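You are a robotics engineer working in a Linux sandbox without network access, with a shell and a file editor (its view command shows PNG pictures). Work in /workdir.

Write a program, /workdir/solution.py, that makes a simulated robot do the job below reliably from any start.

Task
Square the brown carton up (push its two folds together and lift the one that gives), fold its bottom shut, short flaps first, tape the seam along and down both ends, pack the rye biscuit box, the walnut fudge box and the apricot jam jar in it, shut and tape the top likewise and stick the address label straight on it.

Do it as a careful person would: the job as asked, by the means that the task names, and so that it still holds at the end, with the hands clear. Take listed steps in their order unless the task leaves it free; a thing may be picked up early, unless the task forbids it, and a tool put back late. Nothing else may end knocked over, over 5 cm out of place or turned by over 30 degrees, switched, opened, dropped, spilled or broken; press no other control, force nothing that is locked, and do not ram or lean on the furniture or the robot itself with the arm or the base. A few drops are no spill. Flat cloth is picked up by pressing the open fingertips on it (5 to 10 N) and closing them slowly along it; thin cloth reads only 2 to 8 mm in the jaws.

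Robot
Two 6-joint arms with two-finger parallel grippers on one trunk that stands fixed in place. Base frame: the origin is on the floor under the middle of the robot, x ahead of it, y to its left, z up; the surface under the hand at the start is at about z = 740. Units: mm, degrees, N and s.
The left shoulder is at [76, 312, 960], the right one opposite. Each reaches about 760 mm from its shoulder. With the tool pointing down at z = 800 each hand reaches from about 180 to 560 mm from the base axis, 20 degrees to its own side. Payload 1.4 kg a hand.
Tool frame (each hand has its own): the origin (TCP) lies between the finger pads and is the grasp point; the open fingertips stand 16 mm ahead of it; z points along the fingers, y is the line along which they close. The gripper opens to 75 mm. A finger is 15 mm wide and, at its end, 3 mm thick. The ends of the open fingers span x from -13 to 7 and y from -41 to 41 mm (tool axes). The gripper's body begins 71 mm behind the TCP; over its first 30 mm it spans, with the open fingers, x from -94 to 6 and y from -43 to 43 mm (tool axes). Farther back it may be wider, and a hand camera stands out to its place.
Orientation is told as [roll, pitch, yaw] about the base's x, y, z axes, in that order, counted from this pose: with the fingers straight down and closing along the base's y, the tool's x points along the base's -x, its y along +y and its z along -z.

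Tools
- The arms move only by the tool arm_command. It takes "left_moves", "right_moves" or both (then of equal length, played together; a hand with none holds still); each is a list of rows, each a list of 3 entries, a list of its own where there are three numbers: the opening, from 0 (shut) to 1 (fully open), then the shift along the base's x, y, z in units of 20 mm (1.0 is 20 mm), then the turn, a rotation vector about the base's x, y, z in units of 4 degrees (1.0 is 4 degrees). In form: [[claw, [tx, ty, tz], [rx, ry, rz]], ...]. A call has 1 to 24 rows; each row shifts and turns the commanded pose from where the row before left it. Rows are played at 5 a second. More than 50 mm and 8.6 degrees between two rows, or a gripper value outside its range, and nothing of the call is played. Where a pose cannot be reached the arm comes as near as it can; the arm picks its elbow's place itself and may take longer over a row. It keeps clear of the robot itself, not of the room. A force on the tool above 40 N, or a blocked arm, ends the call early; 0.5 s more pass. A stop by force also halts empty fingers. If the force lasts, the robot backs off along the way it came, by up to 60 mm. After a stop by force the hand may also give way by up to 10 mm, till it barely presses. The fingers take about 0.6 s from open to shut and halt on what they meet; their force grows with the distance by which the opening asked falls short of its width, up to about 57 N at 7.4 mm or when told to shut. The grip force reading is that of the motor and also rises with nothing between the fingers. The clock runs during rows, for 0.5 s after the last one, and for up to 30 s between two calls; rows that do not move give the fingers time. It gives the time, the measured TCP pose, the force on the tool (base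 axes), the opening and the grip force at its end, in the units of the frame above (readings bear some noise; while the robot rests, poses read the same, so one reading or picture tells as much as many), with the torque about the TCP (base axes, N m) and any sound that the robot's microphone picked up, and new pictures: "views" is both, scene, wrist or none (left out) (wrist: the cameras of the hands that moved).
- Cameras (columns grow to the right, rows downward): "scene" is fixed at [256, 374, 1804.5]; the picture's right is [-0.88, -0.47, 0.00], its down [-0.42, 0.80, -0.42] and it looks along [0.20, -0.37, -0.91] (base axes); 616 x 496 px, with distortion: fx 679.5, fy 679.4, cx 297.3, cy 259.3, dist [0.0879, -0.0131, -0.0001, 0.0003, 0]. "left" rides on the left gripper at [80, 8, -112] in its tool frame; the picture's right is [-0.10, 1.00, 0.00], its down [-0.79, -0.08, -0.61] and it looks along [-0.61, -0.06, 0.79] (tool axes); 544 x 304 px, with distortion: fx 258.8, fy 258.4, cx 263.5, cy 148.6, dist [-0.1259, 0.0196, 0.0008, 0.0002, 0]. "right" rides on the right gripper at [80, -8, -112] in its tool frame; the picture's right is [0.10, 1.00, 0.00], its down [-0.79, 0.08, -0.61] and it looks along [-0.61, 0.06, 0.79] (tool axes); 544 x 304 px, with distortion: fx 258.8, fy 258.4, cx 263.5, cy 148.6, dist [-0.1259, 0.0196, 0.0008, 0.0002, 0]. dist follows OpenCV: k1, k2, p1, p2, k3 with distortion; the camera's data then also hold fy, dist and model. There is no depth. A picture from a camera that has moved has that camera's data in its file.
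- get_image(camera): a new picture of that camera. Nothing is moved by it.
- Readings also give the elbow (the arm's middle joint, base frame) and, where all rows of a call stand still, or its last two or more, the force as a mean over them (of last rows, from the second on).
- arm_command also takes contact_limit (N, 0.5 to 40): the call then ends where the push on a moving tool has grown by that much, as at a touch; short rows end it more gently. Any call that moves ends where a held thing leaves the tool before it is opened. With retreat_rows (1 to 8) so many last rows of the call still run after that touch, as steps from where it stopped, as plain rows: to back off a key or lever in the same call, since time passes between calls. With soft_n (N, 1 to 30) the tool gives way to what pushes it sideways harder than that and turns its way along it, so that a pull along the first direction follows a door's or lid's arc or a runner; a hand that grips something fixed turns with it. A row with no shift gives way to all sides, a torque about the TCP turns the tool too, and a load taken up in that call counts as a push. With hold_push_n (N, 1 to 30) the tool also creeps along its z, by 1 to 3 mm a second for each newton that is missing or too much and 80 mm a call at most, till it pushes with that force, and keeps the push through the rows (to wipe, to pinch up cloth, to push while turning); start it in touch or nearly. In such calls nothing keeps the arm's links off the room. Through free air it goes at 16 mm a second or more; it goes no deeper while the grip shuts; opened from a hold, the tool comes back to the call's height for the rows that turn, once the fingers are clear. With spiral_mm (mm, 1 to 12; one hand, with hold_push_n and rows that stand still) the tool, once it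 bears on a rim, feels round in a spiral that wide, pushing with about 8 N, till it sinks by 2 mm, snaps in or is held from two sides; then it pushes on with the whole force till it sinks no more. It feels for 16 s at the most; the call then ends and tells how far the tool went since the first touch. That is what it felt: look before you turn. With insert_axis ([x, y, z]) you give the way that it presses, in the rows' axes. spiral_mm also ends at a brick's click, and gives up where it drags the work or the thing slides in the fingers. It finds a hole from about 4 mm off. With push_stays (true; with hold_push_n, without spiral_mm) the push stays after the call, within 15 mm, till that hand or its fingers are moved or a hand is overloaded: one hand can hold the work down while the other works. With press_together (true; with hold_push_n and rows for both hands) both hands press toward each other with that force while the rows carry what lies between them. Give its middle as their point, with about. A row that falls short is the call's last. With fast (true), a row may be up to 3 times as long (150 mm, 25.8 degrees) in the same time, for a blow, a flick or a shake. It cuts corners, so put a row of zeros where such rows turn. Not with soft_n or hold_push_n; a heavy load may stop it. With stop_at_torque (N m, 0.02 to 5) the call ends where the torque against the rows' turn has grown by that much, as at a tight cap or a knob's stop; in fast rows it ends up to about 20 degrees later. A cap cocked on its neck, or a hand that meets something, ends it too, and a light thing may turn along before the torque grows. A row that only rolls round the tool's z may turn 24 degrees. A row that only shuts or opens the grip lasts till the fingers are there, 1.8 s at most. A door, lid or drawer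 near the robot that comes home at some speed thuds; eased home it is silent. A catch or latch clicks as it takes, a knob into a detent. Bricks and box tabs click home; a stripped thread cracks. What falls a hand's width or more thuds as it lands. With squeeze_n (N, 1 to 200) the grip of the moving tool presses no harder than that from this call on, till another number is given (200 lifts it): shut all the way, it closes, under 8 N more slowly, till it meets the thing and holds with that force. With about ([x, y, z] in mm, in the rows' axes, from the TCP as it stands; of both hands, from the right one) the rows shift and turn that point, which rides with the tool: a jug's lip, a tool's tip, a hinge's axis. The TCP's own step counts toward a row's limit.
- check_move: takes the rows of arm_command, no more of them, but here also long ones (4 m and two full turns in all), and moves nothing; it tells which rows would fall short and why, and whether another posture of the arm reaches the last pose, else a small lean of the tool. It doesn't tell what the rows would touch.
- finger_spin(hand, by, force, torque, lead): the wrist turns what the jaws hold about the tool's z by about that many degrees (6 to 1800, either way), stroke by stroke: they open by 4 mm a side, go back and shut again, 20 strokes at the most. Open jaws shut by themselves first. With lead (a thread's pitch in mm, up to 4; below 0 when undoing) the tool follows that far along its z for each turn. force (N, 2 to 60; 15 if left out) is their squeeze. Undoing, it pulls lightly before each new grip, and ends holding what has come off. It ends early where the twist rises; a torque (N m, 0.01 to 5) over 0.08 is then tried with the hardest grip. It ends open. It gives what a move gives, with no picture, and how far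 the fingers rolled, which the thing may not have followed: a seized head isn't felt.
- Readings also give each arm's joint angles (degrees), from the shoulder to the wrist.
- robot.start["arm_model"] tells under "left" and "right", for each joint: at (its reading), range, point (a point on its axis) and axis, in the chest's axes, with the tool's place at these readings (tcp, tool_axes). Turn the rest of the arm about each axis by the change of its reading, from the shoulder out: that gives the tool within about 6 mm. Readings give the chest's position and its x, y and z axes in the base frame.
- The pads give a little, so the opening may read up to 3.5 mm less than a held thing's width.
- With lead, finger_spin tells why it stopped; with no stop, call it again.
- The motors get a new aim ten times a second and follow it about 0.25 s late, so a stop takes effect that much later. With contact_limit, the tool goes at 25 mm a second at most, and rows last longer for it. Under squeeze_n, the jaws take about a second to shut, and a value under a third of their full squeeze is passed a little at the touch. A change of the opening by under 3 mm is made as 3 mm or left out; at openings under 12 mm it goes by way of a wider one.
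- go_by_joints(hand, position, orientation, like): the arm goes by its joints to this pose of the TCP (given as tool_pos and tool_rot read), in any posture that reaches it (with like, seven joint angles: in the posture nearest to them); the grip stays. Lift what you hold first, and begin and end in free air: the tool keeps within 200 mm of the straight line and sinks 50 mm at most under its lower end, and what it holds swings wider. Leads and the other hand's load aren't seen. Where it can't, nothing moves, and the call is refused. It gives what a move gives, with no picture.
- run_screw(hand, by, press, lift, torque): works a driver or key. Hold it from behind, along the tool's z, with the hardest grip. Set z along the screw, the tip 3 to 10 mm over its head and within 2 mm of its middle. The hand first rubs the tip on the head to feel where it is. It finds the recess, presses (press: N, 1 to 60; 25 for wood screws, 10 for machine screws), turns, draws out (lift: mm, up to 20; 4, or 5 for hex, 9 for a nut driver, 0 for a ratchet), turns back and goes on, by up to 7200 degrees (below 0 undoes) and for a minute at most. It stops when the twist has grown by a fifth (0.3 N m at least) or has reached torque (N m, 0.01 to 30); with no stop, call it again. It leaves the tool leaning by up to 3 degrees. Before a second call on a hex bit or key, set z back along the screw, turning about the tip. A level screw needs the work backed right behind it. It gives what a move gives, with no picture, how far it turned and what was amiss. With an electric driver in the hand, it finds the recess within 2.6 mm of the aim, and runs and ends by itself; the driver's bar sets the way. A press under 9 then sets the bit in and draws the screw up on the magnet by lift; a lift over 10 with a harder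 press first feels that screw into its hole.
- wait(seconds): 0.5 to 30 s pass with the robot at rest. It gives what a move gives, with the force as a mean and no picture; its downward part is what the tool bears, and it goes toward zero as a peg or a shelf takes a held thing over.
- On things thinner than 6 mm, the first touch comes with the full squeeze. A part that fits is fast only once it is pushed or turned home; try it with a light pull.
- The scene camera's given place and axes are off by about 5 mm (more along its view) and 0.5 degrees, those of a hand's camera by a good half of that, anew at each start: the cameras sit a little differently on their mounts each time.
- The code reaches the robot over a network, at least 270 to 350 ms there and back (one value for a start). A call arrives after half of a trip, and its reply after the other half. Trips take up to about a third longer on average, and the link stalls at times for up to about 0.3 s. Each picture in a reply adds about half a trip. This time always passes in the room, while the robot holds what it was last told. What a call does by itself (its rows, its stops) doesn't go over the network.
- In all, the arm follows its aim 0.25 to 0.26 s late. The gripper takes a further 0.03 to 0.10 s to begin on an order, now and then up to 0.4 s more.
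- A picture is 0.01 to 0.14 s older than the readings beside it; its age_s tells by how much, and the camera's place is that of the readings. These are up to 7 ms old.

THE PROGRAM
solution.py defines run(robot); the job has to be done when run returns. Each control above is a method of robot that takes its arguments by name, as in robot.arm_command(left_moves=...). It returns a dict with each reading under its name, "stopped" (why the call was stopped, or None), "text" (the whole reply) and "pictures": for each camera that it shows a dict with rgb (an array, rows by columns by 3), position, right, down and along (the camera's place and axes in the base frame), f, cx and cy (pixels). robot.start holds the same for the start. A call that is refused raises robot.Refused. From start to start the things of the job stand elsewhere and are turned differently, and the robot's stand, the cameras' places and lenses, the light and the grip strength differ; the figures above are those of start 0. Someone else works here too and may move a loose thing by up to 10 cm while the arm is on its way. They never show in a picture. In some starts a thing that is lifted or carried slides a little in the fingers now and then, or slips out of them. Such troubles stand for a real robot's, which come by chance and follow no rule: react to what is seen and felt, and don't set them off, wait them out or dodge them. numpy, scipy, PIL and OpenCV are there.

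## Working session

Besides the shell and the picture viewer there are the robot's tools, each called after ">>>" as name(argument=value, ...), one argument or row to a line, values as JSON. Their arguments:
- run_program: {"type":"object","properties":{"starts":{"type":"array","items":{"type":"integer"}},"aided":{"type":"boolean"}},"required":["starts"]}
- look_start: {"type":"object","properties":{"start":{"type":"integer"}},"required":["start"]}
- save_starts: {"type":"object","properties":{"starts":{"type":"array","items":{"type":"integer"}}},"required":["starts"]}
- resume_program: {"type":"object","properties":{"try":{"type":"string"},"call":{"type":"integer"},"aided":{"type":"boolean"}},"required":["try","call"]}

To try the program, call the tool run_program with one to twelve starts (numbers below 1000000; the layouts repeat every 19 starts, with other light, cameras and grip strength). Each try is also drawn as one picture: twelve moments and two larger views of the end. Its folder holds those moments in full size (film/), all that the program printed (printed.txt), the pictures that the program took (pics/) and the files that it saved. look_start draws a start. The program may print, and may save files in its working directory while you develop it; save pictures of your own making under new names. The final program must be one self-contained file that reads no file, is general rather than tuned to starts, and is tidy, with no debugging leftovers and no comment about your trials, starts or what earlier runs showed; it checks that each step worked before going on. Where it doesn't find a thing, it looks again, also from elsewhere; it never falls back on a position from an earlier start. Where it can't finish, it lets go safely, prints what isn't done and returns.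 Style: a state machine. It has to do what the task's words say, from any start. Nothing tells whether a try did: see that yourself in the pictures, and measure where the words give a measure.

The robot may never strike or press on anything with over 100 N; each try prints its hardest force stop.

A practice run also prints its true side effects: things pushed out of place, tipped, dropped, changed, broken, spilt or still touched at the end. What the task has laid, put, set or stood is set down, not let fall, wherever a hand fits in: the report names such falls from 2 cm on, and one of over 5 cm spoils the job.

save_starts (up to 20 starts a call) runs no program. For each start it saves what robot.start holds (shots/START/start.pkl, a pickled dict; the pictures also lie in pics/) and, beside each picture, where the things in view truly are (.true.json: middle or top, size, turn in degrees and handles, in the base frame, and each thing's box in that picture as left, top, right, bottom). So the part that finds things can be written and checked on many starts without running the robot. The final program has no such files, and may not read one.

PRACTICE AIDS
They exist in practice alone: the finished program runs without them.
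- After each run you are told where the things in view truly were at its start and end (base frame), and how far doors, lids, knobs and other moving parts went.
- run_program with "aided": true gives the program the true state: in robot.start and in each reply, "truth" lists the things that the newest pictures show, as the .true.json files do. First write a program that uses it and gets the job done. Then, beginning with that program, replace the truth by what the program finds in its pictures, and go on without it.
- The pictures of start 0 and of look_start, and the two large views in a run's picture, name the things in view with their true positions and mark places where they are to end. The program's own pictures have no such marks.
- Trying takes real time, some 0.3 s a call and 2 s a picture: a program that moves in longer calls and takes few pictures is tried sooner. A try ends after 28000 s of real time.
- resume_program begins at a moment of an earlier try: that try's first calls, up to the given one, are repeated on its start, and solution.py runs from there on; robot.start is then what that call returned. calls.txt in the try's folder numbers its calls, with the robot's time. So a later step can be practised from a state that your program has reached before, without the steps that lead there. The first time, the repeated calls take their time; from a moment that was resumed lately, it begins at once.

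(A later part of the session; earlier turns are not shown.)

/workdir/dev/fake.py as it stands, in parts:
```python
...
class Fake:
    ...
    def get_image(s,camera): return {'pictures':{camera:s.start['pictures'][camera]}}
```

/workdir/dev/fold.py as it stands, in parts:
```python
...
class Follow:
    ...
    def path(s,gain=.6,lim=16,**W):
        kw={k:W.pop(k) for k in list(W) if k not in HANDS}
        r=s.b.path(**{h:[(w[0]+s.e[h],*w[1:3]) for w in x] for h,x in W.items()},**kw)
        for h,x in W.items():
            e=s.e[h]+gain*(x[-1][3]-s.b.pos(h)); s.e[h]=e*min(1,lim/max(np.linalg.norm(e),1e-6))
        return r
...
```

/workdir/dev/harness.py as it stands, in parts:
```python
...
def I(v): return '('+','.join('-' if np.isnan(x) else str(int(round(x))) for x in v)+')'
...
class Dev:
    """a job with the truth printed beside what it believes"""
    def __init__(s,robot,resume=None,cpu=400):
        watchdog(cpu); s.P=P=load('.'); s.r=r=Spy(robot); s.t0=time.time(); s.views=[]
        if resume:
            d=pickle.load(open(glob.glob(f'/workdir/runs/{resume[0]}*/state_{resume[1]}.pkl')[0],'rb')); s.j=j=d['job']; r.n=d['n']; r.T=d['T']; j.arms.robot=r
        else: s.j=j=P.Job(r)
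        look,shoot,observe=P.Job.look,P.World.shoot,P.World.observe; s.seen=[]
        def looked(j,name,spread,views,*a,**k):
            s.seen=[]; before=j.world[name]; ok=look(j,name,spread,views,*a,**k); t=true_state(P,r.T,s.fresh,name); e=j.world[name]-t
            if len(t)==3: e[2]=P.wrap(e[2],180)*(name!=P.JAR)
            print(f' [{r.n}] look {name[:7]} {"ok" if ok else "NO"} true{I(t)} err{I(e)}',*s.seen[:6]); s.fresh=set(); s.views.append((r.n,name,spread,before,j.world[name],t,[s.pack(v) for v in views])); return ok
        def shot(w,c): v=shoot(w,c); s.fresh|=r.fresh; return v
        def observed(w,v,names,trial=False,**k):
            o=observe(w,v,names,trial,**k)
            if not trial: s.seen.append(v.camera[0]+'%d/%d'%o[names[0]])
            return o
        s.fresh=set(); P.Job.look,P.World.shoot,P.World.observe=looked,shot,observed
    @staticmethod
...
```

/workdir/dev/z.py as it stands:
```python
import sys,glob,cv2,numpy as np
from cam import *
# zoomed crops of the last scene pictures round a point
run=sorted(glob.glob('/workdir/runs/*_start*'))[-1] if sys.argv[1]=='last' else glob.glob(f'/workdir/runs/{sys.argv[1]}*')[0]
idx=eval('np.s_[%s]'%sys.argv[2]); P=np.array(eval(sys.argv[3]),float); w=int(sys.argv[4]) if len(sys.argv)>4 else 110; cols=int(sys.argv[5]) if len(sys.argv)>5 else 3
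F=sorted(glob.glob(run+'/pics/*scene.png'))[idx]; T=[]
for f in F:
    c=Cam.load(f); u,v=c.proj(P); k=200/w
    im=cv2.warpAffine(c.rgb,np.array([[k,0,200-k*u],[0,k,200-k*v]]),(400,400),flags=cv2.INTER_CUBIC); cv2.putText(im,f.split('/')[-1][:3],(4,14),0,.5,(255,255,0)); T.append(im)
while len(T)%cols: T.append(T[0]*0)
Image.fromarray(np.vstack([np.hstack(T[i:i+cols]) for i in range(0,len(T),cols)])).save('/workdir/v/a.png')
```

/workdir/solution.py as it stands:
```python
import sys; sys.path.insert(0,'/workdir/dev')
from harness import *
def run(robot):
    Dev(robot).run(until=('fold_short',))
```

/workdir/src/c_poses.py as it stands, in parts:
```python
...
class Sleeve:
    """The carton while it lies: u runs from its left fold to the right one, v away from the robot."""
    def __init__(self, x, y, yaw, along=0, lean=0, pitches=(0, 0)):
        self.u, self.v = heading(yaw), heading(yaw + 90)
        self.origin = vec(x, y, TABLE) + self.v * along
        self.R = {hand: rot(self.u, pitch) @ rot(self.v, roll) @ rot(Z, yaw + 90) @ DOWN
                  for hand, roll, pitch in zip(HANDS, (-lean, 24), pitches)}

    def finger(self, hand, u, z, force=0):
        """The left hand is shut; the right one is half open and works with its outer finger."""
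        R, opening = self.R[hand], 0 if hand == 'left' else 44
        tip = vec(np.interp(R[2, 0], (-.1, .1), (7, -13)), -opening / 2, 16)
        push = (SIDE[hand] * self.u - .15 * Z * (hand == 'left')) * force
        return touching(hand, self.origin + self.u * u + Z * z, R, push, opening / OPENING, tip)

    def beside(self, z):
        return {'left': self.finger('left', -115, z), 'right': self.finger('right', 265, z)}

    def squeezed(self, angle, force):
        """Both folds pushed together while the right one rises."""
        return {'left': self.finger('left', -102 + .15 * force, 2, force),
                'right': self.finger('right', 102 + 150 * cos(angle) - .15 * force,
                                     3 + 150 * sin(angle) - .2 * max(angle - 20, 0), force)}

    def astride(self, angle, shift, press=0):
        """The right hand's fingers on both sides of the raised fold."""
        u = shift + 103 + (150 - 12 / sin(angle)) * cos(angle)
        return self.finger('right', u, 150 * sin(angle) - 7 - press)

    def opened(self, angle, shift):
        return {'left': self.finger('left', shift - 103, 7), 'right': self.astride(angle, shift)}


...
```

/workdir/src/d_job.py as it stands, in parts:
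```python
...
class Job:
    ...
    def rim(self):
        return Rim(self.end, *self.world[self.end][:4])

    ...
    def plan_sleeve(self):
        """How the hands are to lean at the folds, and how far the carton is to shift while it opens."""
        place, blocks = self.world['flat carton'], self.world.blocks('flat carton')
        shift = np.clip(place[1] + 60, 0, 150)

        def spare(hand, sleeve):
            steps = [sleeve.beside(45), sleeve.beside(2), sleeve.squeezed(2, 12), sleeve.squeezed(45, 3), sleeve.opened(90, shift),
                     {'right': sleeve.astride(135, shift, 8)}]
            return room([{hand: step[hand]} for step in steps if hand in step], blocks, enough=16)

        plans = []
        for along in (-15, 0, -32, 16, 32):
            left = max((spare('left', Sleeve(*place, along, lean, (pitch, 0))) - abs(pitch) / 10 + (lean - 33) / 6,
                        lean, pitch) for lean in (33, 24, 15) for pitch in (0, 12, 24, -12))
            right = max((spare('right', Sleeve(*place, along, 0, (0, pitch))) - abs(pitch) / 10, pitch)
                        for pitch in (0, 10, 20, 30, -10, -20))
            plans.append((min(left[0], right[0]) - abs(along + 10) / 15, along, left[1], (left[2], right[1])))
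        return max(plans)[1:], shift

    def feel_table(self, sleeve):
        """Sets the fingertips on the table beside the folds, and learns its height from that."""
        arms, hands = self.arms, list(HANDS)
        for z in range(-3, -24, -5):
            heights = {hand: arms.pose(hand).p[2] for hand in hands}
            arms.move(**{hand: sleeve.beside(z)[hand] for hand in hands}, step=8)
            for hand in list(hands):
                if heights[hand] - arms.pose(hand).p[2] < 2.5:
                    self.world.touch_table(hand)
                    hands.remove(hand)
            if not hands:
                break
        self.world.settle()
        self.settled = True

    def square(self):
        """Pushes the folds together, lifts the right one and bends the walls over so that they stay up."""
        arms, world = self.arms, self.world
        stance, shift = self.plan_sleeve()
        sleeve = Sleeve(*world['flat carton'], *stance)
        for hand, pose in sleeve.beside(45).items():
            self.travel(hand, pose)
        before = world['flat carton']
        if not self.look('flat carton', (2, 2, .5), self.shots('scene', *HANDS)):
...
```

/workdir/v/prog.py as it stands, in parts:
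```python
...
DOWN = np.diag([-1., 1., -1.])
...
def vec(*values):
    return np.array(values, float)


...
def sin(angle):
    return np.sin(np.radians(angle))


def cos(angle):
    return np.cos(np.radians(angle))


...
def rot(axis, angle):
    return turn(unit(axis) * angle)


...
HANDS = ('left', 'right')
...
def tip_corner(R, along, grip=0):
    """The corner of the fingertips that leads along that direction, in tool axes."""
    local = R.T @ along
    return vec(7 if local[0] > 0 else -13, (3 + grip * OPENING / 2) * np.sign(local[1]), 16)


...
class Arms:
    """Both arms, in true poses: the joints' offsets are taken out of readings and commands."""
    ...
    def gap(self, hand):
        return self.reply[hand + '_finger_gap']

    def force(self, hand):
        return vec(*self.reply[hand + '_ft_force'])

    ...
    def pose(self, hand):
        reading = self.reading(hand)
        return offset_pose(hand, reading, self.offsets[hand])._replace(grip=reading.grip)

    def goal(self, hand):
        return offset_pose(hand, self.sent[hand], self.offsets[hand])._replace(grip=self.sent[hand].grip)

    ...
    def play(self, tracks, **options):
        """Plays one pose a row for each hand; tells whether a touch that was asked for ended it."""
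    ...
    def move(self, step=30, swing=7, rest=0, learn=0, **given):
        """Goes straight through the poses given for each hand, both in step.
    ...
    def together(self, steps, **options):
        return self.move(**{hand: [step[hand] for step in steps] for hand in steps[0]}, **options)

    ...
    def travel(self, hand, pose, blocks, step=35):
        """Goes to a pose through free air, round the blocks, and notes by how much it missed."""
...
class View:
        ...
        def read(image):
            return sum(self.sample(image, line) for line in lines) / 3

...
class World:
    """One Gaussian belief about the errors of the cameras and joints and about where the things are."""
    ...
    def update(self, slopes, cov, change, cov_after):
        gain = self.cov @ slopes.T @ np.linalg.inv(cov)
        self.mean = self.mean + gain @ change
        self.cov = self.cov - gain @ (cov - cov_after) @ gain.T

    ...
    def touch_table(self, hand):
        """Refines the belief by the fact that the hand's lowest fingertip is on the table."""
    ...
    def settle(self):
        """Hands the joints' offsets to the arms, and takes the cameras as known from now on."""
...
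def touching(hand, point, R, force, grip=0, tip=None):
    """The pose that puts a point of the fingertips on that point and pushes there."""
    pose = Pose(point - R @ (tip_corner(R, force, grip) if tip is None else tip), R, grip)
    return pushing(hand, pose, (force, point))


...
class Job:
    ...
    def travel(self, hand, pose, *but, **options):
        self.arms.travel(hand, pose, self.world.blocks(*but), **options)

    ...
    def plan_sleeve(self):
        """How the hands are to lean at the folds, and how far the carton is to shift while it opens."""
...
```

```bash
cd /workdir; for r in 011 012 013 014 015 016; do echo == $r; tail -n +3 runs/${r}_start*/solution.py | cut -c1-240; grep -v '^ *$' runs/${r}_start*/printed.txt | head -24 | sed 's/[a-z]*f=-*[0-9] //g' | cut -c1-200; done
```

```text
== 011
def run(robot):
    b=Bot(robot); b.verb=25
    RL=rpy(-33,0,0); RR=rpy(24,0,0); x=340
    tip=lambda t,R: t-R@V(0,0,16)
    tl=V(x,140,742); tr=V(x,-240,742)
    b.go(left=(tip(tl+V(0,0,60),RL),RL,0),right=(tip(tr+V(0,0,60),RR),RR,0))
    z={'left':741,'right':742}
    def pose(f,th):
        t=np.radians(th)
        a=V(x,127-f*.15,z['left']+1); c=V(x,-77-150*np.cos(t)+f*.15,z['right']+2+150*np.sin(t)-max(0,th-20)*.2)
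        return loaded('left',tip(a,RL),RL,V(0,-f,-f*.15),a),loaded('right',tip(c,RR),RR,V(0,f,0),c)
    def push(L):
        P=[pose(*x) for x in L]; b.path(left=[p[0] for p in P],right=[p[1] for p in P],v=7,w=3); b.img(); b.show(L[-1]); b.angles()
    b.go(left=(tip(V(x,136,742),RL),RL),right=(tip(V(x,-236,749),RR),RR),v=12); b.show()
    push([(0,2),(10,2)])
    push([(12,5),(12,10),(10,15),(6,22)])
    push([(4,30),(3,45),(2,60)])
    push([(1,75),(1,90)])
    def rel(tag,y=-190):
        p=b.cmd['right'][0]
        b.mv('right',V(x,y,p[2]),v=8); b.img(); b.angles(tag+' released'); b.wait(10); b.img(); b.angles('10 s')
    push([(0,100)])
    rel('100')
[2]  |l (340,138,763) e(0,-7,7) F(0,1,10) g0 |r (338,-244,772) e(-2,-1,8) F(-10,-5,30) g0
[4] (10, 2) |l (342,119,765) e(0,1,-1) F(-1,0,1) g0 |r (344,-225,772) e(5,-14,-1) F(-6,-9,19) g0
     bw=178 lw=2 (360,22,742,-90,0)
[6] (6, 22) |l (341,123,762) e(0,-2,1) F(2,-1,-1) g0 |r (339,-207,820) e(0,1,0) F(1,-1,-2) g0
     bw=178 lw=2 (360,22,742,-90,0)
[8] (2, 60) |l (341,126,762) e(1,-6,4) F(2,0,1) g0 |r (340,-153,881) e(0,1,-1) F(0,0,-2) g0
     bw=178 lw=2 (360,23,742,-90,0)
[10] (1, 90) |l (341,128,761) e(1,-6,5) F(-2,-2,4) g0 |r (340,-81,896) e(0,0,0) F(-4,-1,0) g0
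     bw=178 lw=2 (360,23,742,-90,0)
[12] (0, 100) |l (341,128,761) e(1,-8,6) F(-2,-2,4) g0 |r (340,-58,891) e(0,0,1) F(-3,-2,-1) g0
     bw=178 lw=2 (360,23,742,-90,0)
    100 released bw=178 lw=2 (360,23,742,-90,0)
    10 s bw=178 lw=2 (360,23,742,-90,0)
== 012
def run(robot):
    b=Bot(robot); b.verb=25; D=rpy(0,0,0)
    b.go(left=(V(359,90,830),D,0),right=(V(359,-190,830),D,0))
    b.go(left=(V(359,90,757),D),right=(V(359,-190,761),D),v=10); b.show()
    b.go(left=(V(335,60,757),D),right=(V(335,-220,761),D),v=8); b.show()
    b.go(left=(V(335,60,830),D),right=(V(335,-220,830),D)); b.img(); b.angles()
    c=V(*b.T['brown carton']['centre']); Y0=c[1]-25
    RL=rpy(-33,0,0); RR=rpy(24,0,0); x=c[0]-15
    tip=lambda t,R: t-R@V(0,0,16)+V(0,Y0,0)
    tl=V(x,140,742); tr=V(x,-240,742)
    b.go(left=(tip(tl+V(0,0,60),RL),RL,0),right=(tip(tr+V(0,0,60),RR),RR,0))
    z={'left':741,'right':742}
    def pose(f,th):
        t=np.radians(th)
        a=V(x,127-f*.15,z['left']+1); c=V(x,-77-150*np.cos(t)+f*.15,z['right']+2+150*np.sin(t)-max(0,th-20)*.2)
        return loaded('left',tip(a,RL),RL,V(0,-f,-f*.15),a+V(0,Y0,0)),loaded('right',tip(c,RR),RR,V(0,f,0),c+V(0,Y0,0))
    def push(L):
        P=[pose(*x) for x in L]; b.path(left=[p[0] for p in P],right=[p[1] for p in P],v=7,w=3); b.img(); b.show(L[-1]); b.angles()
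    b.go(left=(tip(V(x,136,742),RL),RL),right=(tip(V(x,-236,749),RR),RR),v=12); b.show()
    push([(0,2),(10,2)])
    push([(12,5),(12,10),(10,15),(6,22)])
    push([(4,30),(3,45),(2,60)])
    push([(1,75),(1,90)])
    def rel(tag,y=-190):
        p=b.cmd['right'][0]
        b.mv('right',V(x,y+Y0,p[2]),v=8); b.img(); b.angles(tag+' released'); b.wait(10); b.img(); b.angles('10 s')
    push([(0,100)])
    rel('100')
[2]  |l (359,89,762) e(0,-1,6) F(-1,1,11) g0 |r (359,-190,767) e(0,0,6) F(1,0,15) g0
[3]  |l (342,76,762) e(7,16,5) F(4,5,15) g0 |r (353,-202,766) e(18,18,5) F(3,5,16) g0
     bw=178 lw=2 (344,11,742,-88,0)
[7]  |l (329,129,759) e(0,-2,4) F(-2,0,6) g0 |r (329,-258,764) e(0,-1,1) F(-3,1,2) g0
[9] (10, 2) |l (330,116,758) e(-2,13,-8) F(-2,9,1) g0 |r (326,-242,766) e(-2,-17,-8) F(1,-9,0) g0
     bw=178 lw=2 (345,13,742,-89,0)
[11] (6, 22) |l (330,118,757) e(-1,8,-4) F(2,4,1) g0 |r (326,-236,813) e(-2,-14,-7) F(0,-7,0) g0
     bw=178 lw=2 (345,15,755,-89,8)
[13] (2, 60) |l (329,125,755) e(0,7,-2) F(-1,7,8) g0 |r (319,-205,872) e(-10,-37,-11) F(-2,-13,3) g0
     bw=134 lw=46 (346,21,745,-90,2)
[15] (1, 90) |l (329,126,755) e(0,6,-1) F(3,7,9) g0 |r (323,-85,909) e(-6,10,13) F(-1,-2,15) g0
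     bw=88 lw=92 rw=92 (347,20,743,-89,1)
[17] (0, 100) |l (330,126,755) e(1,4,0) F(2,9,4) g0 |r (320,-61,906) e(-9,10,16) F(-2,-4,18) g0
     bw=76 lw=104 rw=104 (347,11,743,-91,1)
    100 released bw=132 lw=48 (349,12,742,-90,0)
    10 s bw=132 lw=48 (349,12,742,-90,0)
== 013
def run(robot):
    b=Bot(robot); b.verb=25; D=rpy(0,0,0)
    R=rpy(0,0,90); x=349; yB=12-100
    def at(th,yB=yB):
        t=np.radians(th); return V(x,yB-150*np.cos(t)-2,745+150*np.sin(t))-R@V(-30,0,-8)
    b.mv('right',V(x,-260,900)); b.mv('right',at(48)+V(0,-30,0),R)
    b.path(right=[(at(t),R) for t in range(50,101,5)],v=8); b.img(); b.show(); b.angles()
    b.by('left',V(0,70,60),v=15); b.mv('left',V(330,330,950),D); b.img(); b.angles()
    lo=100
    for top in (120,135,150):
        yB=b.T['brown carton']['centre'][1]-100
        b.path(right=[(at(t,yB),R) for t in range(lo,top+1,5)],v=8); b.img(); b.show(top,'right'); b.angles()
        lo=max(60,top-60)
        b.path(right=[(at(t,yB),R) for t in range(top,lo-1,-5)],v=8); b.img(); b.angles('back')
        b.wait(10); b.img(); b.angles('10 s')
[5]  |l (328,123,755) e(0,0,0) F(0,2,3) g0 |r (346,-128,900) e(-3,-34,15) F(0,-7,15) g0
     bw=107 lw=73 (349,16,742,-90,0)
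     bw=108 lw=72 (349,17,742,-90,0)
[10] 120 |r (345,-98,901) e(-4,-58,34) F(0,-6,32) g0
     bw=97 lw=83 (349,17,742,-90,0)
    back bw=132 lw=48 (352,54,742,-91,0)
    10 s bw=132 lw=48 (352,54,742,-91,0)
[18] 135 |r (344,-64,894) e(-5,-92,51) F(3,-14,32) g0
     bw=110 lw=70 (345,81,742,-89,0)
    back bw=132 lw=48 (345,82,742,-89,0)
    10 s bw=132 lw=48 (345,82,742,-89,0)
[26] 150 |r (349,75,814) e(0,-5,2) F(-2,-5,1) g0
     bw=160 lw=20 (344,105,742,-88,0)
    back bw=154 lw=26 (344,104,742,-88,0)
    10 s bw=154 lw=26 (344,104,742,-88,0)
== 014
== 015
def run(robot):
    b=Bot(robot); b.verb=25; D=rpy(0,0,0)
    RL=rpy(-33,0,0); RR=rpy(24,0,0); x=334
    tip=lambda t,R: t-R@V(0,0,16)
    b.show()
    # fold 1 at y=112, fold 2 at 48 deg
    def pose(y1,th,low=12,ins=0):
        t=np.radians(th); u=V(0,-np.cos(t),np.sin(t)); n=V(0,-np.sin(t),-np.cos(t))
        return (tip(V(x,y1+3,741),RL),RL),(tip(V(x,y1-200,742)+u*(150-low)+n*(3-ins),RR),RR)
    b.mv('right',V(x-10,-240,900)); 
    b.mv('right',pose(112,48)[1][0]+V(0,-20,0),RR,v=15)
    P=[pose(112-(th-48)/42*120,th) for th in range(48,91,6)]
    b.path(left=[p[0] for p in P],right=[p[1] for p in P],v=8); b.img(); b.show(); b.angles()
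    RL2=rpy(-55,0,0)
    b.mv('left',tip(V(x,-5,742),RL2),RL2)
    for th in (100,110,120):
        b.mv('right',*pose(-8,th)[1],v=6); b.img(); b.show(th); b.angles()
    b.mv('left',tip(V(x,110,790),RL2),RL2); b.mv('left',V(x,250,900),D); b.img(); b.angles('left away')
    for top in (130,140,150,160):
        y1=b.T['brown carton']['centre'][1]+100
        b.path(right=[pose(y1,t)[1] for t in range(100 if top>130 else 120,top+1,5)],v=8); b.img(); b.show(top,'right'); b.angles()
        b.path(right=[pose(y1,t)[1] for t in range(top,64,-5)],v=8); b.img(); b.angles('back')
[0]  |l (329,123,755) e(0,0,0) F(0,2,4) g0 |r (329,-203,890) e(0,0,0) F(1,0,0) g0
  [3] note ['stopped in row 10 (left h']
[4]  |l (333,101,756) e(0,0,0) F(1,1,2) g0 |r (334,-200,872) e(0,0,0) F(0,-1,2) g0
     bw=126 lw=54 rw=54 (351,-4,742,-91,0)
  [5] note ['stopped in row 2 (left ha']
[7] 100 |l (333,99,756) e(0,0,0) F(2,3,4) g0 |r (334,-195,892) e(0,-1,-1) F(0,0,-1) g0
     bw=125 lw=55 rw=55 (352,-7,747,-91,3)
[9] 110 |l (333,99,756) e(0,0,0) F(2,2,3) g0 |r (333,-172,888) e(-1,-2,1) F(-2,-2,0) g0
     bw=113 lw=67 rw=67 (351,-7,742,-91,0)
[11] 120 |l (333,99,756) e(0,0,0) F(2,3,2) g0 |r (334,-150,879) e(0,-2,1) F(1,-1,1) g0
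     bw=105 lw=75 rw=75 (352,-8,742,-91,0)
    left away bw=129 lw=51 rw=51 (348,49,742,-91,0)
[16] 130 |r (330,25,864) e(-4,-4,0) F(-2,-3,2) g0
     bw=137 lw=43 rw=43 (340,238,742,-89,0)
    back bw=137 lw=43 rw=43 (340,238,742,-89,0)
  LIMIT right [334.  213.  867.8] [24.  0.  0.] None
  LIMIT right [334.  217.9 864.3] [24.  0.  0.] None
  LIMIT right [334.  222.4 860.3] [24.  0.  0.] None
  LIMIT right [334.  227.  856.3] [24.  0.  0.] None
  [21] note ['right hand out of reach, ']
  LIMIT right [334.  231.1 852. ] [24.  0.  0.] None
  LIMIT right [334.  235.3 847.6] [24.  0.  0.] None
  [22] note ['right hand out of reach, ']
[23] 140 |r (334,195,884) e(0,0,0) F(-3,-5,-1) g0
== 016
def run(robot):
    b=Bot(robot); b.verb=25; D=rpy(0,0,0)
    RL=rpy(-33,0,0); RR=rpy(24,0,0); x=334
    tip=lambda t,R: t-R@V(0,0,16)
    b.show()
    def pose(y1,th,low=12,ins=0):
        t=np.radians(th); u=V(0,-np.cos(t),np.sin(t)); n=V(0,-np.sin(t),-np.cos(t))
        return (tip(V(x,y1+3,748),RL),RL),(tip(V(x,y1-200,742)+u*(150-low)+n*(3-ins),RR),RR)
    b.mv('right',V(x-10,-240,900)); b.mv('left',*pose(112,48)[0])
    b.mv('right',pose(112,48)[1][0]+V(0,-20,0),RR,v=15)
    P=[pose(112-(th-48)/42*120,th) for th in range(48,91,6)]
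    b.path(left=[p[0] for p in P],right=[p[1] for p in P],v=8); b.img(); b.show(); b.angles()
    RL2=rpy(-55,0,0)
    b.mv('left',tip(V(x,-5,748),RL2),RL2)
    for th in (100,110,120):
        b.mv('right',*pose(-8,th)[1],v=6); b.img(); b.show(th); b.angles()
[0]  |l (329,123,755) e(0,0,0) F(0,2,4) g0 |r (329,-203,890) e(0,0,0) F(1,0,0) g0
[5]  |l (333,7,760) e(-1,3,-2) F(-2,2,1) g0 |r (333,-220,894) e(-1,-2,-1) F(-1,0,-2) g0
     bw=95 lw=85 rw=85 (350,-97,742,-91,0)
[8] 100 |l (333,10,756) e(-1,1,-1) F(0,3,2) g0 |r (333,-196,894) e(-1,-3,1) F(0,-2,1) g0
     bw=85 lw=95 rw=95 (351,-100,743,-91,1)
[10] 110 |l (333,10,756) e(-1,1,-1) F(-1,1,2) g0 |r (333,-173,888) e(-1,-3,1) F(1,-2,1) g0
     bw=74 lw=106 rw=106 (350,-100,743,-91,0)
[12] 120 |l (333,10,756) e(-1,1,-1) F(0,1,2) g0 |r (332,-151,879) e(-2,-3,1) F(-1,-2,1) g0
     bw=64 lw=116 rw=116 (350,-100,743,-92,1)tail: cannot open 'runs/014_start*/solution.py' for reading: No such file or directory
grep: runs/014_start*/printed.txt: No such file or directory
```

```bash
cd /workdir; python - <<'E'
s=open('dev/harness.py').read()
s=s.replace("        s.fresh=set(); P.Job.look,","""        play=P.Arms.play; log=open('log.txt','w')
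        def played(a,tracks,**k):
            try: return play(a,tracks,**k)
            finally:
                M,o=(j.rim().axes,j.rim().middle) if j.end in j.world.things else (np.eye(3),0)
                log.write(f'{r.n} {j.state[:9]} t{a.reply["time_s"]:.0f}'+''.join(f' |{h[0]} {I((a.pose(h).p-o)@M)} e{I((a.pose(h).p-a.goal(h).p)@M)} F{I(a.force(h)@M)} g{a.gap(h):.0f}' for h in tracks)+' '+' '.join(l[7:] for l in a.reply['text'].split('\\n') if l.startswith('heard'))+'\\n'); log.flush()
        P.Arms.play=played
        s.fresh=set(); P.Job.look,""")
open('dev/harness.py','w').write(s)
s=open('src/c_poses.py').read()
s=s.replace("self.R = {hand: rot(self.u, pitch) @ rot(self.v, roll) @","self.R = {hand: rot(self.v, roll) @ rot(self.u, pitch) @")
s=s.replace("""        return {'left': self.finger('left', -102 + .15 * force, 2, force),
                'right': self.finger('right', 102 + 150 * cos(angle) - .15 * force,
                                     3 + 150 * sin(angle) - .2 * max(angle - 20, 0), force)}""","""        return {'left': self.finger('left', -102 + .15 * force, 1, force),
                'right': self.finger('right', 102 + 150 * cos(angle) - .15 * force,
                                     150 * sin(angle) - 3 - .2 * max(angle - 20, 0), force)}""")
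s=s.replace("150 * sin(angle) - 7 - press","150 * sin(angle) - 11 - press").replace("self.finger('left', shift - 103, 7)","self.finger('left', shift - 103, 2.5)")
open('src/c_poses.py','w').write(s)
s=open('src/d_job.py').read()
a=s.index("    def feel_table"); b=s.index("    def square")
s=s[:a]+'''    def feel_table(self, sleeve):
        """Sets the fingertips on the table beside the folds, and learns its height from that."""
        for hand in HANDS:
            if self.arms.move(**{hand: sleeve.beside(-14)[hand]}, step=1.3, contact_limit=7):
                self.world.touch_table(hand)
        self.world.settle()
        self.settled = True

'''+s[b:]
s=s.replace("for along in (-15, 0, -32, 16, 32):","for along in (-15, 0, -30, -42, 16, 32):").replace("for pitch in (0, 10, 20, 30, -10, -20))","for pitch in (0, 10, 20, 30, 40, -10, -20))")
open('src/d_job.py','w').write(s)
E
cd dev; (timeout 500 python dry.py "range(0,19,2)" stand_up > /tmp/a.txt &  timeout 500 python dry.py "range(1,19,2)" stand_up > /tmp/b.txt; wait); cat /tmp/a.txt /tmp/b.txt | sed 's/np.float64//g' | grep square
cat > /workdir/solution.py <<'E'
import sys; sys.path.insert(0,'/workdir/dev')
from harness import *
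def run(robot):
    D=Dev(robot,('090_start17',37)); w=D.j.world; t=D.P.World.touch_table
    def tt(w,h): a=w[h].copy(); t(w,h); print(h,w[h]-a,'tip z',(lambda p:p.p+p.R@D.P.tip_corner(p.R,-D.P.Z,p.grip))(w.arms.pose(h)))
    D.P.World.touch_table=tt
    D.run(until=('fold_short',))
E
```

```text
4 None 186 square:(16, 'l', 4, 138)(-14, 'r', 'fing', 'feeder', 66)
12 None 196 square:(0, 'r', 3, 56)(-11, 'r', 'fing', 'feeder', 65)
14 None 207 square:(12, 'r', 3, 76)(-13, 'r', 'fing', 'feeder', 75)
1 None 187 square:(16, 'l', 4, 139)(-4, 'r', 'body', 'feeder', 71)
9 None 182 square:(16, 'l', 4, 134)(-13, 'r', 'fing', 'feeder', 60)
```

>>> resume_program(
  try="090_start17",
  call=37,
  aided=true,
)

```text
start 17: the program ran to its end; ended at 137 s after 12 calls; force stops 1, the hardest at 40 N; side effects: none; picture: runs/091_start17/film.png
truly, at the start (base frame, mm): rye biscuit box middle [431.0, 424.0, 760.0], turned -55.0 degrees; brown carton inside top [365.0, 142.0, 818.0], turned -121.0 degrees; walnut fudge box middle [281.0, 378.0, 758.0], turned 2.0 degrees; apricot jam jar middle [532.0, 348.0, 765.0], turned -98.0 degrees; address label middle [481.0, -161.0, 815.0], turned -89.0 degrees; red tape gun middle [418.0, -348.0, 769.0], turned -13.0 degrees; brown carton left bottom flap middle [343.0, 184.0, 748.0], turned to 0.0 degrees (shut 90.0, open 0.0); brown carton front bottom flap middle [327.0, 165.0, 742.0], turned to 0.0 degrees (shut 90.0, open 0.0); brown carton left wall middle [418.0, 139.0, 748.0], turned to 2.0 degrees (shut 90.0, open 0.0); label feeder middle [512.0, -160.0, 777.0], turned -89.0 degrees; brown carton back bottom flap middle [250.0, 36.0, 751.0], turned to 0.0 degrees (shut 90.0, open 0.0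); brown carton right top flap middle [390.0, -77.0, 744.0], turned to -0.0 degrees (shut 90.0, open 0.0); brown carton right bottom flap middle [240.0, 12.0, 744.0], turned to -0.0 degrees (shut 90.0, open 0.0); brown carton left top flap middle [493.0, 95.0, 748.0], turned to 0.0 degrees (shut 90.0, open 0.0); brown carton back wall middle [328.0, -11.0, 751.0], turned to 178.0 degrees (shut 90.0, open 0.0); brown carton back top flap middle [407.0, -58.0, 751.0], turned to 0.0 degrees (shut 90.0, open 0.0)
truly, at the end (base frame, mm): brown carton middle [400.0, 111.0, 742.0], turned -122.0 degrees; rye biscuit box middle [431.0, 424.0, 760.0], turned -55.0 degrees; brown carton inside top [360.0, 136.0, 819.0], turned -122.0 degrees; walnut fudge box middle [281.0, 378.0, 758.0], turned 2.0 degrees; apricot jam jar middle [532.0, 348.0, 765.0], turned -98.0 degrees; address label middle [481.0, -161.0, 815.0], turned -89.0 degrees; brown carton left wall middle [414.0, 132.0, 748.0], turned to 2.0 degrees (shut 90.0, open 0.0); brown carton left bottom flap middle [339.0, 178.0, 748.0], turned to 0.2 degrees (shut 90.0, open 0.0); brown carton front bottom flap middle [323.0, 159.0, 742.0], turned to -0.0 degrees (shut 90.0, open 0.0); brown carton left top flap middle [488.0, 85.0, 748.0], turned to 0.2 degrees (shut 90.0, open 0.0); brown carton back wall middle [321.0, -16.0, 751.0], turned to 178.0 degrees (shut 90.0, open 0.0); brown carton front top flap middle [478.0, 62.0, 742.0], turned to 0.0 degrees (shut 90.0, open 0.0); brown carton back bottom flap middle [243.0, 32.0, 751.0], turned to 0.4 degrees (shut 90.0, open 0.0); brown carton back top flap middle [398.0, -65.0, 751.0], turned to 0.4 degrees (shut 90.0, open 0.0); label feeder middle [512.0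, -160.0, 777.0], turned -89.0 degrees; parcel leaflet middle [723.0, 150.0, 873.0], turned -86.0 degrees
truly, parts that move: brown carton left bottom flap turns from 90 (shut) to 0 (open) degrees: 0 at the start, 0 to 0.2 on the way, 0.2 at the end; brown carton front bottom flap turns from 90 (shut) to 0 (open) degrees: 0 at the start, -0.1 to 0 on the way, -0 at the end; brown carton left wall turns from 90 (shut) to 0 (open) degrees: 2 at the start, 2 to 2 on the way, 2 at the end; brown carton back bottom flap turns from 90 (shut) to 0 (open) degrees: 0 at the start, 0 to 0.4 on the way, 0.4 at the end; brown carton right top flap turns from 90 (shut) to 0 (open) degrees: -0 at the start, -0 to -0 on the way, -0 at the end; brown carton right bottom flap turns from 90 (shut) to 0 (open) degrees: -0 at the start, -0.1 to -0 on the way, -0.1 at the end; brown carton left top flap turns from 90 (shut) to 0 (open) degrees: 0 at the start, 0 to 0.2 on the way, 0.2 at the end; brown carton back wall turns from 90 (shut) to 0 (open) degrees: 178 at the start, 178 to 178 on the way, 178 at the end
 [42] look flat ca ok true(405,118,-121) err(-11,3,0) s97/127 l80/103 r98/194
   [44] ['stopped in row 17 (left hand): the force on the tool changed by as much as was asked; the commanded pose now l']
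left [-0.  -0.1 -0.1  0.2 -0.  -0. ] tip z [448.9 222.6 738.4]
   [45] ['stopped in row 14 (right hand): the force on the tool changed by as much as was asked; the commanded pose now ']
right [-0.  -0.1 -0.   0.1 -0.   0. ] tip z [ 244.3 -105.   738.8]
   [48] ['stopped in row 15 (left hand): the force on the tool passed its limit at 40 N (the readings are from after the']
TROUBLE square Blocked('stopped in row 15 (left hand): the force on the tool passed its limit at 40 N (the readings are from after the stop); the commanded pose is now the measured one') touched = self.play({hand: track + track[-1:] * rest for hand, track i
 [49]  true(400,111,-122)
```

```bash
cd /workdir; cat runs/091*/log.txt; grep -h "commanded pose now" -r runs/091*/printed.txt | head -1; grep -rh "changed by as much" runs/0[0-8]*/log.jsonl | head -1 | grep -o "stopped in row[^\"]*" | head -1 | cut -c1-400
```

```text
38 square t110 |l (442,236,799) e(0,1,1) F(-6,-1,0) g0 
39 square t115 |r (249,-88,813) e(0,0,1) F(1,-1,1) g44 
43 square t118 |l (441,236,769) e(0,1,2) F(0,0,1) g0 |r (248,-88,781) e(0,-1,1) F(0,1,0) g44 
44 square t122 |l (441,234,753) e(0,0,0) F(5,0,2) g0 
45 square t126 |r (246,-89,767) e(0,0,0) F(2,0,0) g44 
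47 square t133 |l (434,224,754) e(4,6,-2) F(2,3,3) g0 |r (260,-50,858) e(-23,-21,-9) F(-4,-8,1) g45 
48 square t136 |l (429,213,755) e(0,0,0) F(-2,1,7) g0 |r (263,-58,891) e(0,0,0) F(-2,-1,0) g44 
   [44] ['stopped in row 17 (left hand): the force on the tool changed by as much as was asked; the commanded pose now l']
```

```bash
cd /workdir; sed -i "s/self.finger('left', shift - 103, 2.5)/self.finger('left', shift - 103, 6)/" src/c_poses.py
cat > /workdir/solution.py <<'E'
import sys; sys.path.insert(0,'/workdir/dev')
from harness import *
def run(robot):
    D=Dev(robot,('090_start17',37)); j=D.j; P=D.P; A=j.arms; W=j.world
    st,shift=j.plan_sleeve(); s=P.Sleeve(*W['flat carton'],*st); print(st)
    for h,p in s.beside(45).items(): j.travel(h,p)
    A.together([s.beside(14)],step=15,learn=.8); j.feel_table(s); s=P.Sleeve(*W['flat carton'],*st)
    A.together([s.beside(3),s.squeezed(2,0),s.squeezed(2,8)],step=7,swing=3)
    for a,f in ((2,14),(6,14),(10,14),(10,18),(10,22),(15,22),(22,22),(30,16),(45,6)):
        A.together([s.squeezed(a,f)],step=7,swing=3); D.r.get_image(camera='scene'); T=D.r.T
        print(a,f,T['brown carton']['centre'],T['brown carton']['tilt'],T['left wall']['now'],*[(round(A.force(h)@s.u),round(A.force(h)[2])) for h in P.HANDS])
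E
```

```text
(no output)
```

>>> resume_program(
  try="090_start17",
  call=37,
  aided=true,
)

```text
start 17: the program ran to its end; ended at 144 s after 24 calls; force stops 0; side effects: parcel is still touched; parcel right is still touched; picture: runs/092_start17/film.png
truly, at the start (base frame, mm): rye biscuit box middle [431.0, 424.0, 760.0], turned -55.0 degrees; brown carton inside top [365.0, 142.0, 818.0], turned -121.0 degrees; walnut fudge box middle [281.0, 378.0, 758.0], turned 2.0 degrees; apricot jam jar middle [532.0, 348.0, 765.0], turned -98.0 degrees; address label middle [481.0, -161.0, 815.0], turned -89.0 degrees; red tape gun middle [418.0, -348.0, 769.0], turned -13.0 degrees; brown carton left bottom flap middle [343.0, 184.0, 748.0], turned to 0.0 degrees (shut 90.0, open 0.0); brown carton front bottom flap middle [327.0, 165.0, 742.0], turned to 0.0 degrees (shut 90.0, open 0.0); brown carton left wall middle [418.0, 139.0, 748.0], turned to 2.0 degrees (shut 90.0, open 0.0); label feeder middle [512.0, -160.0, 777.0], turned -89.0 degrees; brown carton back bottom flap middle [250.0, 36.0, 751.0], turned to 0.0 degrees (shut 90.0, open 0.0); brown carton right top flap middle [390.0, -77.0, 744.0], turned to -0.0 degrees (shut 90.0, open 0.0); brown carton right bottom flap middle [240.0, 12.0, 744.0], turned to -0.0 degrees (shut 90.0, open 0.0); brown carton left top flap middle [493.0, 95.0, 748.0], turned to 0.0 degrees (shut 90.0, open 0.0); brown carton back wall middle [328.0, -11.0, 751.0], turned to 178.0 degrees (shut 90.0, open 0.0); brown carton back top flap middle [407.0, -58.0, 751.0], turned to 0.0 degrees (shut 90.0, open 0.0)
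truly, at the end (base frame, mm): brown carton middle [404.0, 123.0, 768.0], turned -123.0 degrees; rye biscuit box middle [431.0, 424.0, 760.0], turned -55.0 degrees; brown carton inside top [375.0, 165.0, 842.0], turned -123.0 degrees; walnut fudge box middle [281.0, 378.0, 758.0], turned 2.0 degrees; apricot jam jar middle [532.0, 348.0, 765.0], turned -98.0 degrees; address label middle [481.0, -161.0, 815.0], turned -89.0 degrees; brown carton right wall middle [312.0, -19.0, 816.0], turned to 2.0 degrees (shut 90.0, open 0.0); brown carton left wall middle [418.0, 144.0, 768.0], turned to 2.0 degrees (shut 90.0, open 0.0); brown carton back wall middle [327.0, 3.0, 816.0], turned to 178.0 degrees (shut 90.0, open 0.0); brown carton right bottom flap middle [239.0, 29.0, 816.0], turned to -0.0 degrees (shut 90.0, open 0.0); brown carton left bottom flap middle [345.0, 192.0, 768.0], turned to 0.0 degrees (shut 90.0, open 0.0); brown carton back bottom flap middle [250.0, 53.0, 816.0], turned to 0.0 degrees (shut 90.0, open 0.0); brown carton front bottom flap middle [327.0, 172.0, 768.0], turned to 0.0 degrees (shut 90.0, open 0.0); brown carton left top flap middle [491.0, 97.0, 767.0], turned to 0.0 degrees (shut 90.0, open 0.0); brown carton back top flap middle [403.0, -46.0, 816.0], turned to 0.0 degrees (shut 90.0, open 0.0); brown carton front top flap middle [481.0, 73.0, 768.0], turned to -0.0 degrees (shut 90.0, open 0.0)
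truly, parts that move: brown carton left bottom flap turns from 90 (shut) to 0 (open) degrees: 0 at the start, 0 to 0 on the way, 0 at the end; brown carton front bottom flap turns from 90 (shut) to 0 (open) degrees: 0 at the start, 0 to 0 on the way, 0 at the end; brown carton left wall turns from 90 (shut) to 0 (open) degrees: 2 at the start, 2 to 2 on the way, 2 at the end; brown carton back bottom flap turns from 90 (shut) to 0 (open) degrees: 0 at the start, 0 to 0 on the way, 0 at the end; brown carton right top flap turns from 90 (shut) to 0 (open) degrees: -0 at the start, -0 to -0 on the way, -0 at the end; brown carton right bottom flap turns from 90 (shut) to 0 (open) degrees: -0 at the start, -0 to -0 on the way, -0 at the end; brown carton left top flap turns from 90 (shut) to 0 (open) degrees: 0 at the start, 0 to 0 on the way, 0 at the end; brown carton back wall turns from 90 (shut) to 0 (open) degrees: 178 at the start, 178 to 178 on the way, 178 at the end
(-15, 33, (0, -20))
   [41] ['stopped in row 16 (left hand): the force on the tool changed by as much as was asked; the commanded pose now l']
   [42] ['stopped in row 14 (right hand): the force on the tool changed by as much as was asked; the commanded pose now ']
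2 14 [405.0, 118.0, 742.0] 0 2.0 (-14, 4) (12, -1)
6 14 [404.0, 118.0, 745.0] 2 2.0 (-14, 4) (11, -2)
10 14 [404.0, 118.0, 747.0] 3 2.0 (-14, 3) (13, -3)
10 18 [405.0, 118.0, 748.0] 3 2.0 (-16, 5) (18, 1)
10 22 [404.0, 118.0, 748.0] 3 2.0 (-18, 5) (21, 1)
15 22 [404.0, 118.0, 751.0] 5 2.0 (-20, 6) (21, -1)
22 22 [404.0, 119.0, 756.0] 8 2.0 (-20, 6) (21, 0)
30 16 [404.0, 120.0, 761.0] 11 2.0 (-15, 4) (16, 0)
45 6 [404.0, 123.0, 768.0] 15 2.0 (-5, 2) (11, 0)
```

```bash
cd /workdir; cat > /workdir/solution.py <<'E'
import sys; sys.path.insert(0,'/workdir/dev')
from harness import *
def run(robot):
    D=Dev(robot,('090_start17',37)); j=D.j; P=D.P; A=j.arms; W=j.world; globals().update({k:getattr(P,k) for k in 'X Y Z vec cos sin touching rot DOWN Sleeve HANDS'.split()})
    st,shift=j.plan_sleeve(); s=Sleeve(*W['flat carton'],*st)
    for h,p in s.beside(45).items(): j.travel(h,p)
    A.together([s.beside(14)],step=15,learn=.8); j.feel_table(s); s=Sleeve(*W['flat carton'],*st)
    R0=s.R['right']
    def sq(z,f,roll,op,zl):
        R=rot(s.v,roll-24)@R0; tilt=np.arcsin(z/354); u=354*np.cos(tilt)-102; way=-s.u*np.cos(tilt)-Z*np.sin(tilt)
        return {'left':s.finger('left',-102+.15*f,zl,f),'right':touching('right',s.origin+s.u*(u-.15*f)+Z*(z+dz),R,way*f,op/75,vec(7,-op/2,16))}
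    for name,roll,op,zl,dz in (('A',24,44,1,2),('B',24,0,0,5),('C',0,0,1,2),('D',24,0,4,2),('E',-15,0,1,4)):
        A.together([sq(0,-12,roll,op,zl)],step=7,swing=3); A.together([sq(0,0,roll,op,zl),sq(0,10,roll,op,zl)],step=7,swing=3); o=name; done=[]
        for z,f in ((15,20),(15,31),(60,20),(60,30),(110,20),(110,30)):
            A.together([sq(z,f,roll,op,zl)],step=7,swing=3); D.r.get_image(camera='scene'); T=D.r.T; done.append((z,12))
            o+=f" |{z},{f}: t{T['brown carton']['tilt']} w{T['left wall']['now']:.0f} F{A.force('left')@s.u:.0f},{A.force('right')@s.u:.0f}"
            if T['left wall']['now']>6: break
        print(o)
        if T['left wall']['now']>6: break
        A.together([sq(z,f,roll,op,zl) for z,f in done[::-2]+[(0,10),(0,0),(0,-12)]],step=7,swing=3)
E
```

```text
(no output)
```

>>> resume_program(
  try="090_start17",
  call=37,
  aided=true,
)

```text
start 17: the program crashed; ended at 151 s after 20 calls; force stops 1, the hardest at 51 N; side effects: parcel back is still touched; picture: runs/093_start17/film.png
truly, at the start (base frame, mm): rye biscuit box middle [431.0, 424.0, 760.0], turned -55.0 degrees; brown carton inside top [365.0, 142.0, 818.0], turned -121.0 degrees; walnut fudge box middle [281.0, 378.0, 758.0], turned 2.0 degrees; apricot jam jar middle [532.0, 348.0, 765.0], turned -98.0 degrees; address label middle [481.0, -161.0, 815.0], turned -89.0 degrees; red tape gun middle [418.0, -348.0, 769.0], turned -13.0 degrees; brown carton left bottom flap middle [343.0, 184.0, 748.0], turned to 0.0 degrees (shut 90.0, open 0.0); brown carton front bottom flap middle [327.0, 165.0, 742.0], turned to 0.0 degrees (shut 90.0, open 0.0); brown carton left wall middle [418.0, 139.0, 748.0], turned to 2.0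 degrees (shut 90.0, open 0.0); label feeder middle [512.0, -160.0, 777.0], turned -89.0 degrees; brown carton back bottom flap middle [250.0, 36.0, 751.0], turned to 0.0 degrees (shut 90.0, open 0.0); brown carton right top flap middle [390.0, -77.0, 744.0], turned to -0.0 degrees (shut 90.0, open 0.0); brown carton right bottom flap middle [240.0, 12.0, 744.0], turned to -0.0 degrees (shut 90.0, open 0.0); brown carton left top flap middle [493.0, 95.0, 748.0], turned to 0.0 degrees (shut 90.0, open 0.0); brown carton back wall middle [328.0, -11.0, 751.0], turned to 178.0 degrees (shut 90.0, open 0.0); brown carton back top flap middle [407.0, -58.0, 751.0], turned to 0.0 degrees (shut 90.0, open 0.0)
truly, at the end (base frame, mm): brown carton middle [401.0, 107.0, 745.0], turned -117.0 degrees; rye biscuit box middle [431.0, 424.0, 760.0], turned -55.0 degrees; brown carton inside top [358.0, 126.0, 822.0], turned -117.0 degrees; walnut fudge box middle [281.0, 378.0, 758.0], turned 2.0 degrees; apricot jam jar middle [532.0, 348.0, 765.0], turned -98.0 degrees; address label middle [481.0, -161.0, 815.0], turned -89.0 degrees; brown carton left wall middle [412.0, 129.0, 752.0], turned to 2.0 degrees (shut 90.0, open 0.0); brown carton right wall middle [321.0, -49.0, 742.0], turned to 2.0 degrees (shut 90.0, open 0.0); brown carton right bottom flap middle [244.0, -9.0, 742.0], turned to 0.0 degrees (shut 90.0, open 0.0); brown carton left bottom flap middle [334.0, 169.0, 752.0], turned to 0.0 degrees (shut 90.0, open 0.0); brown carton back wall middle [333.0, -27.0, 749.0], turned to 178.0 degrees (shut 90.0, open 0.0); brown carton back bottom flap middle [251.0, 15.0, 749.0], turned to 0.0 degrees (shut 90.0, open 0.0); brown carton left top flap middle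 [490.0, 90.0, 752.0], turned to 0.0 degrees (shut 90.0, open 0.0); brown carton front bottom flap middle [320.0, 149.0, 745.0], turned to 0.0 degrees (shut 90.0, open 0.0); brown carton front top flap middle [482.0, 66.0, 745.0], turned to 0.0 degrees (shut 90.0, open 0.0); brown carton back top flap middle [414.0, -68.0, 749.0], turned to 0.0 degrees (shut 90.0, open 0.0)
truly, parts that move: brown carton left bottom flap turns from 90 (shut) to 0 (open) degrees: 0 at the start, 0 to 0 on the way, 0 at the end; brown carton front bottom flap turns from 90 (shut) to 0 (open) degrees: 0 at the start, 0 to 0 on the way, 0 at the end; brown carton left wall turns from 90 (shut) to 0 (open) degrees: 2 at the start, 2 to 2 on the way, 2 at the end; brown carton back bottom flap turns from 90 (shut) to 0 (open) degrees: 0 at the start, 0 to 0 on the way, 0 at the end; brown carton right top flap turns from 90 (shut) to 0 (open) degrees: -0 at the start, -0 to -0 on the way, 0 at the end; brown carton right bottom flap turns from 90 (shut) to 0 (open) degrees: -0 at the start, -0 to -0 on the way, 0 at the end; brown carton left top flap turns from 90 (shut) to 0 (open) degrees: 0 at the start, 0 to 0 on the way, 0 at the end; brown carton back wall turns from 90 (shut) to 0 (open) degrees: 178 at the start, 178 to 178 on the way, 178 at the end
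   [41] ['stopped in row 16 (left hand): the force on the tool changed by as much as was asked; the commanded pose now l']
   [42] ['stopped in row 14 (right hand): the force on the tool changed by as much as was asked; the commanded pose now ']
A |15,20: t1 w2 F-17,19 |15,31: t2 w2 F-27,28 |60,20: t0 w2 F-1,-0 |60,30: t0 w2 F-2,-1 |110,20: t0 w2 F-0,-1 |110,30: t0 w2 F0,0
   [57] ['stopped in row 24 (right hand): the force on the tool passed its limit at 51 N (the readings are from after th']
Traceback (most recent call last):
  File "solution.py", line 20, in run
    A.together([sq(z,f,roll,op,zl) for z,f in done[::-2]+[(0,10),(0,0),(0,-12)]],step=7,swing=3)
    ~~~~~~~~~~^^^^^^^^^^^^^^^^^^^^^^^^^^^^^^^^^^^^^^^^^^^^^^^^^^^^^^^^^^^^^^^^^^^^^^^^^^^^^^^^^^
  File "/workdir/runs/093_start17/prog.py", line 357, in together
    return self.move(**{hand: [step[hand] for step in steps] for hand in steps[0]}, **options)
           ~~~~~~~~~^^^^^^^^^^^^^^^^^^^^^^^^^^^^^^^^^^^^^^^^^^^^^^^^^^^^^^^^^^^^^^^^^^^^^^^^^^
  File "/workdir/runs/093_start17/prog.py", line 350, in move
    touched = self.play({hand: track + track[-1:] * rest for hand, track in tracks.items()}, **given)
  File "/workdir/dev/harness.py", line 65, in played
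    try: return play(a,tracks,**k)
                ~~~~^^^^^^^^^^^^^^
  File "/workdir/runs/093_start17/prog.py", line 324, in play
    raise Blocked(str(stopped))
prog.Blocked: stopped in row 24 (right hand): the force on the tool passed its limit at 51 N (the readings are from after the stop); the commanded pose is now the measured one
```

```bash
cd /workdir; ls runs/012_start*/pics runs/012_start*/film | tr '\n' ' '; cat runs/012_start*/calls.txt | tr '\n' ' '; cd dev; python z.py 012 1:5 "[345,-40,790]" 190 2; cat ../runs/012_start*/printed.txt | sed -n 6,11p | cut -c1-220
```

```text
runs/012_start7/film: 00_0s.png 01_6s.png 02_8s.png 03_14s.png 04_15s.png 05_18s.png 06_26s.png 07_28s.png 08_33s.png 09_44s.png 10_44s.png 11_45s.png  runs/012_start7/pics: 000_left.json 000_left.png 000_right.json 000_right.png 000_scene.json 000_scene.png 006_scene.json 006_scene.png 011_scene.json 011_scene.png 013_scene.json 013_scene.png 015_scene.json 015_scene.png 017_scene.json 017_scene.png 019_scene.json 019_scene.png 021_scene.json 021_scene.png 024_scene.json 024_scene.png 1 1.9 s arm_command 2 4.4 s arm_command 3 6.2 s arm_command 4 7.7 s arm_command 5 8.1 s get_image 6 10.1 s arm_command 7 12.2 s arm_command 8 14.2 s arm_command 9 14.6 s get_image 10 17.2 s arm_command 11 17.6 s get_image 12 21.6 s arm_command 13 22.0 s get_image 14 25.4 s arm_command 15 25.8 s get_image 16 27.6 s arm_command 17 27.9 s get_image 18 32.5 s arm_command 19 32.9 s get_image 20 43.9 s wait 21 44.2 s get_image      bbf=0 btf=0 bw=178 fbf=0 ftf=0 lbf=0 ltf=0 lw=2 (345,13,742,-89,0)
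[11] (6, 22) |l (330,118,757) e(-1,8,-4) F(2,4,1) g0 |r (326,-236,813) e(-2,-14,-7) F(0,-7,0) g0
     bbf=0 btf=0 bw=178 fbf=0 ftf=0 lbf=0 ltf=0 lw=2 (345,15,755,-89,8)
[13] (2, 60) |l (329,125,755) e(0,7,-2) F(-1,7,8) g0 |r (319,-205,872) e(-10,-37,-11) F(-2,-13,3) g0
     bbf=0 btf=0 bw=134 fbf=0 ftf=0 lbf=0 ltf=0 lw=46 rbf=0 rtf=-0 (346,21,745,-90,2)
[15] (1, 90) |l (329,126,755) e(0,6,-1) F(3,7,9) g0 |r (323,-85,909) e(-6,10,13) F(-1,-2,15) g0
```

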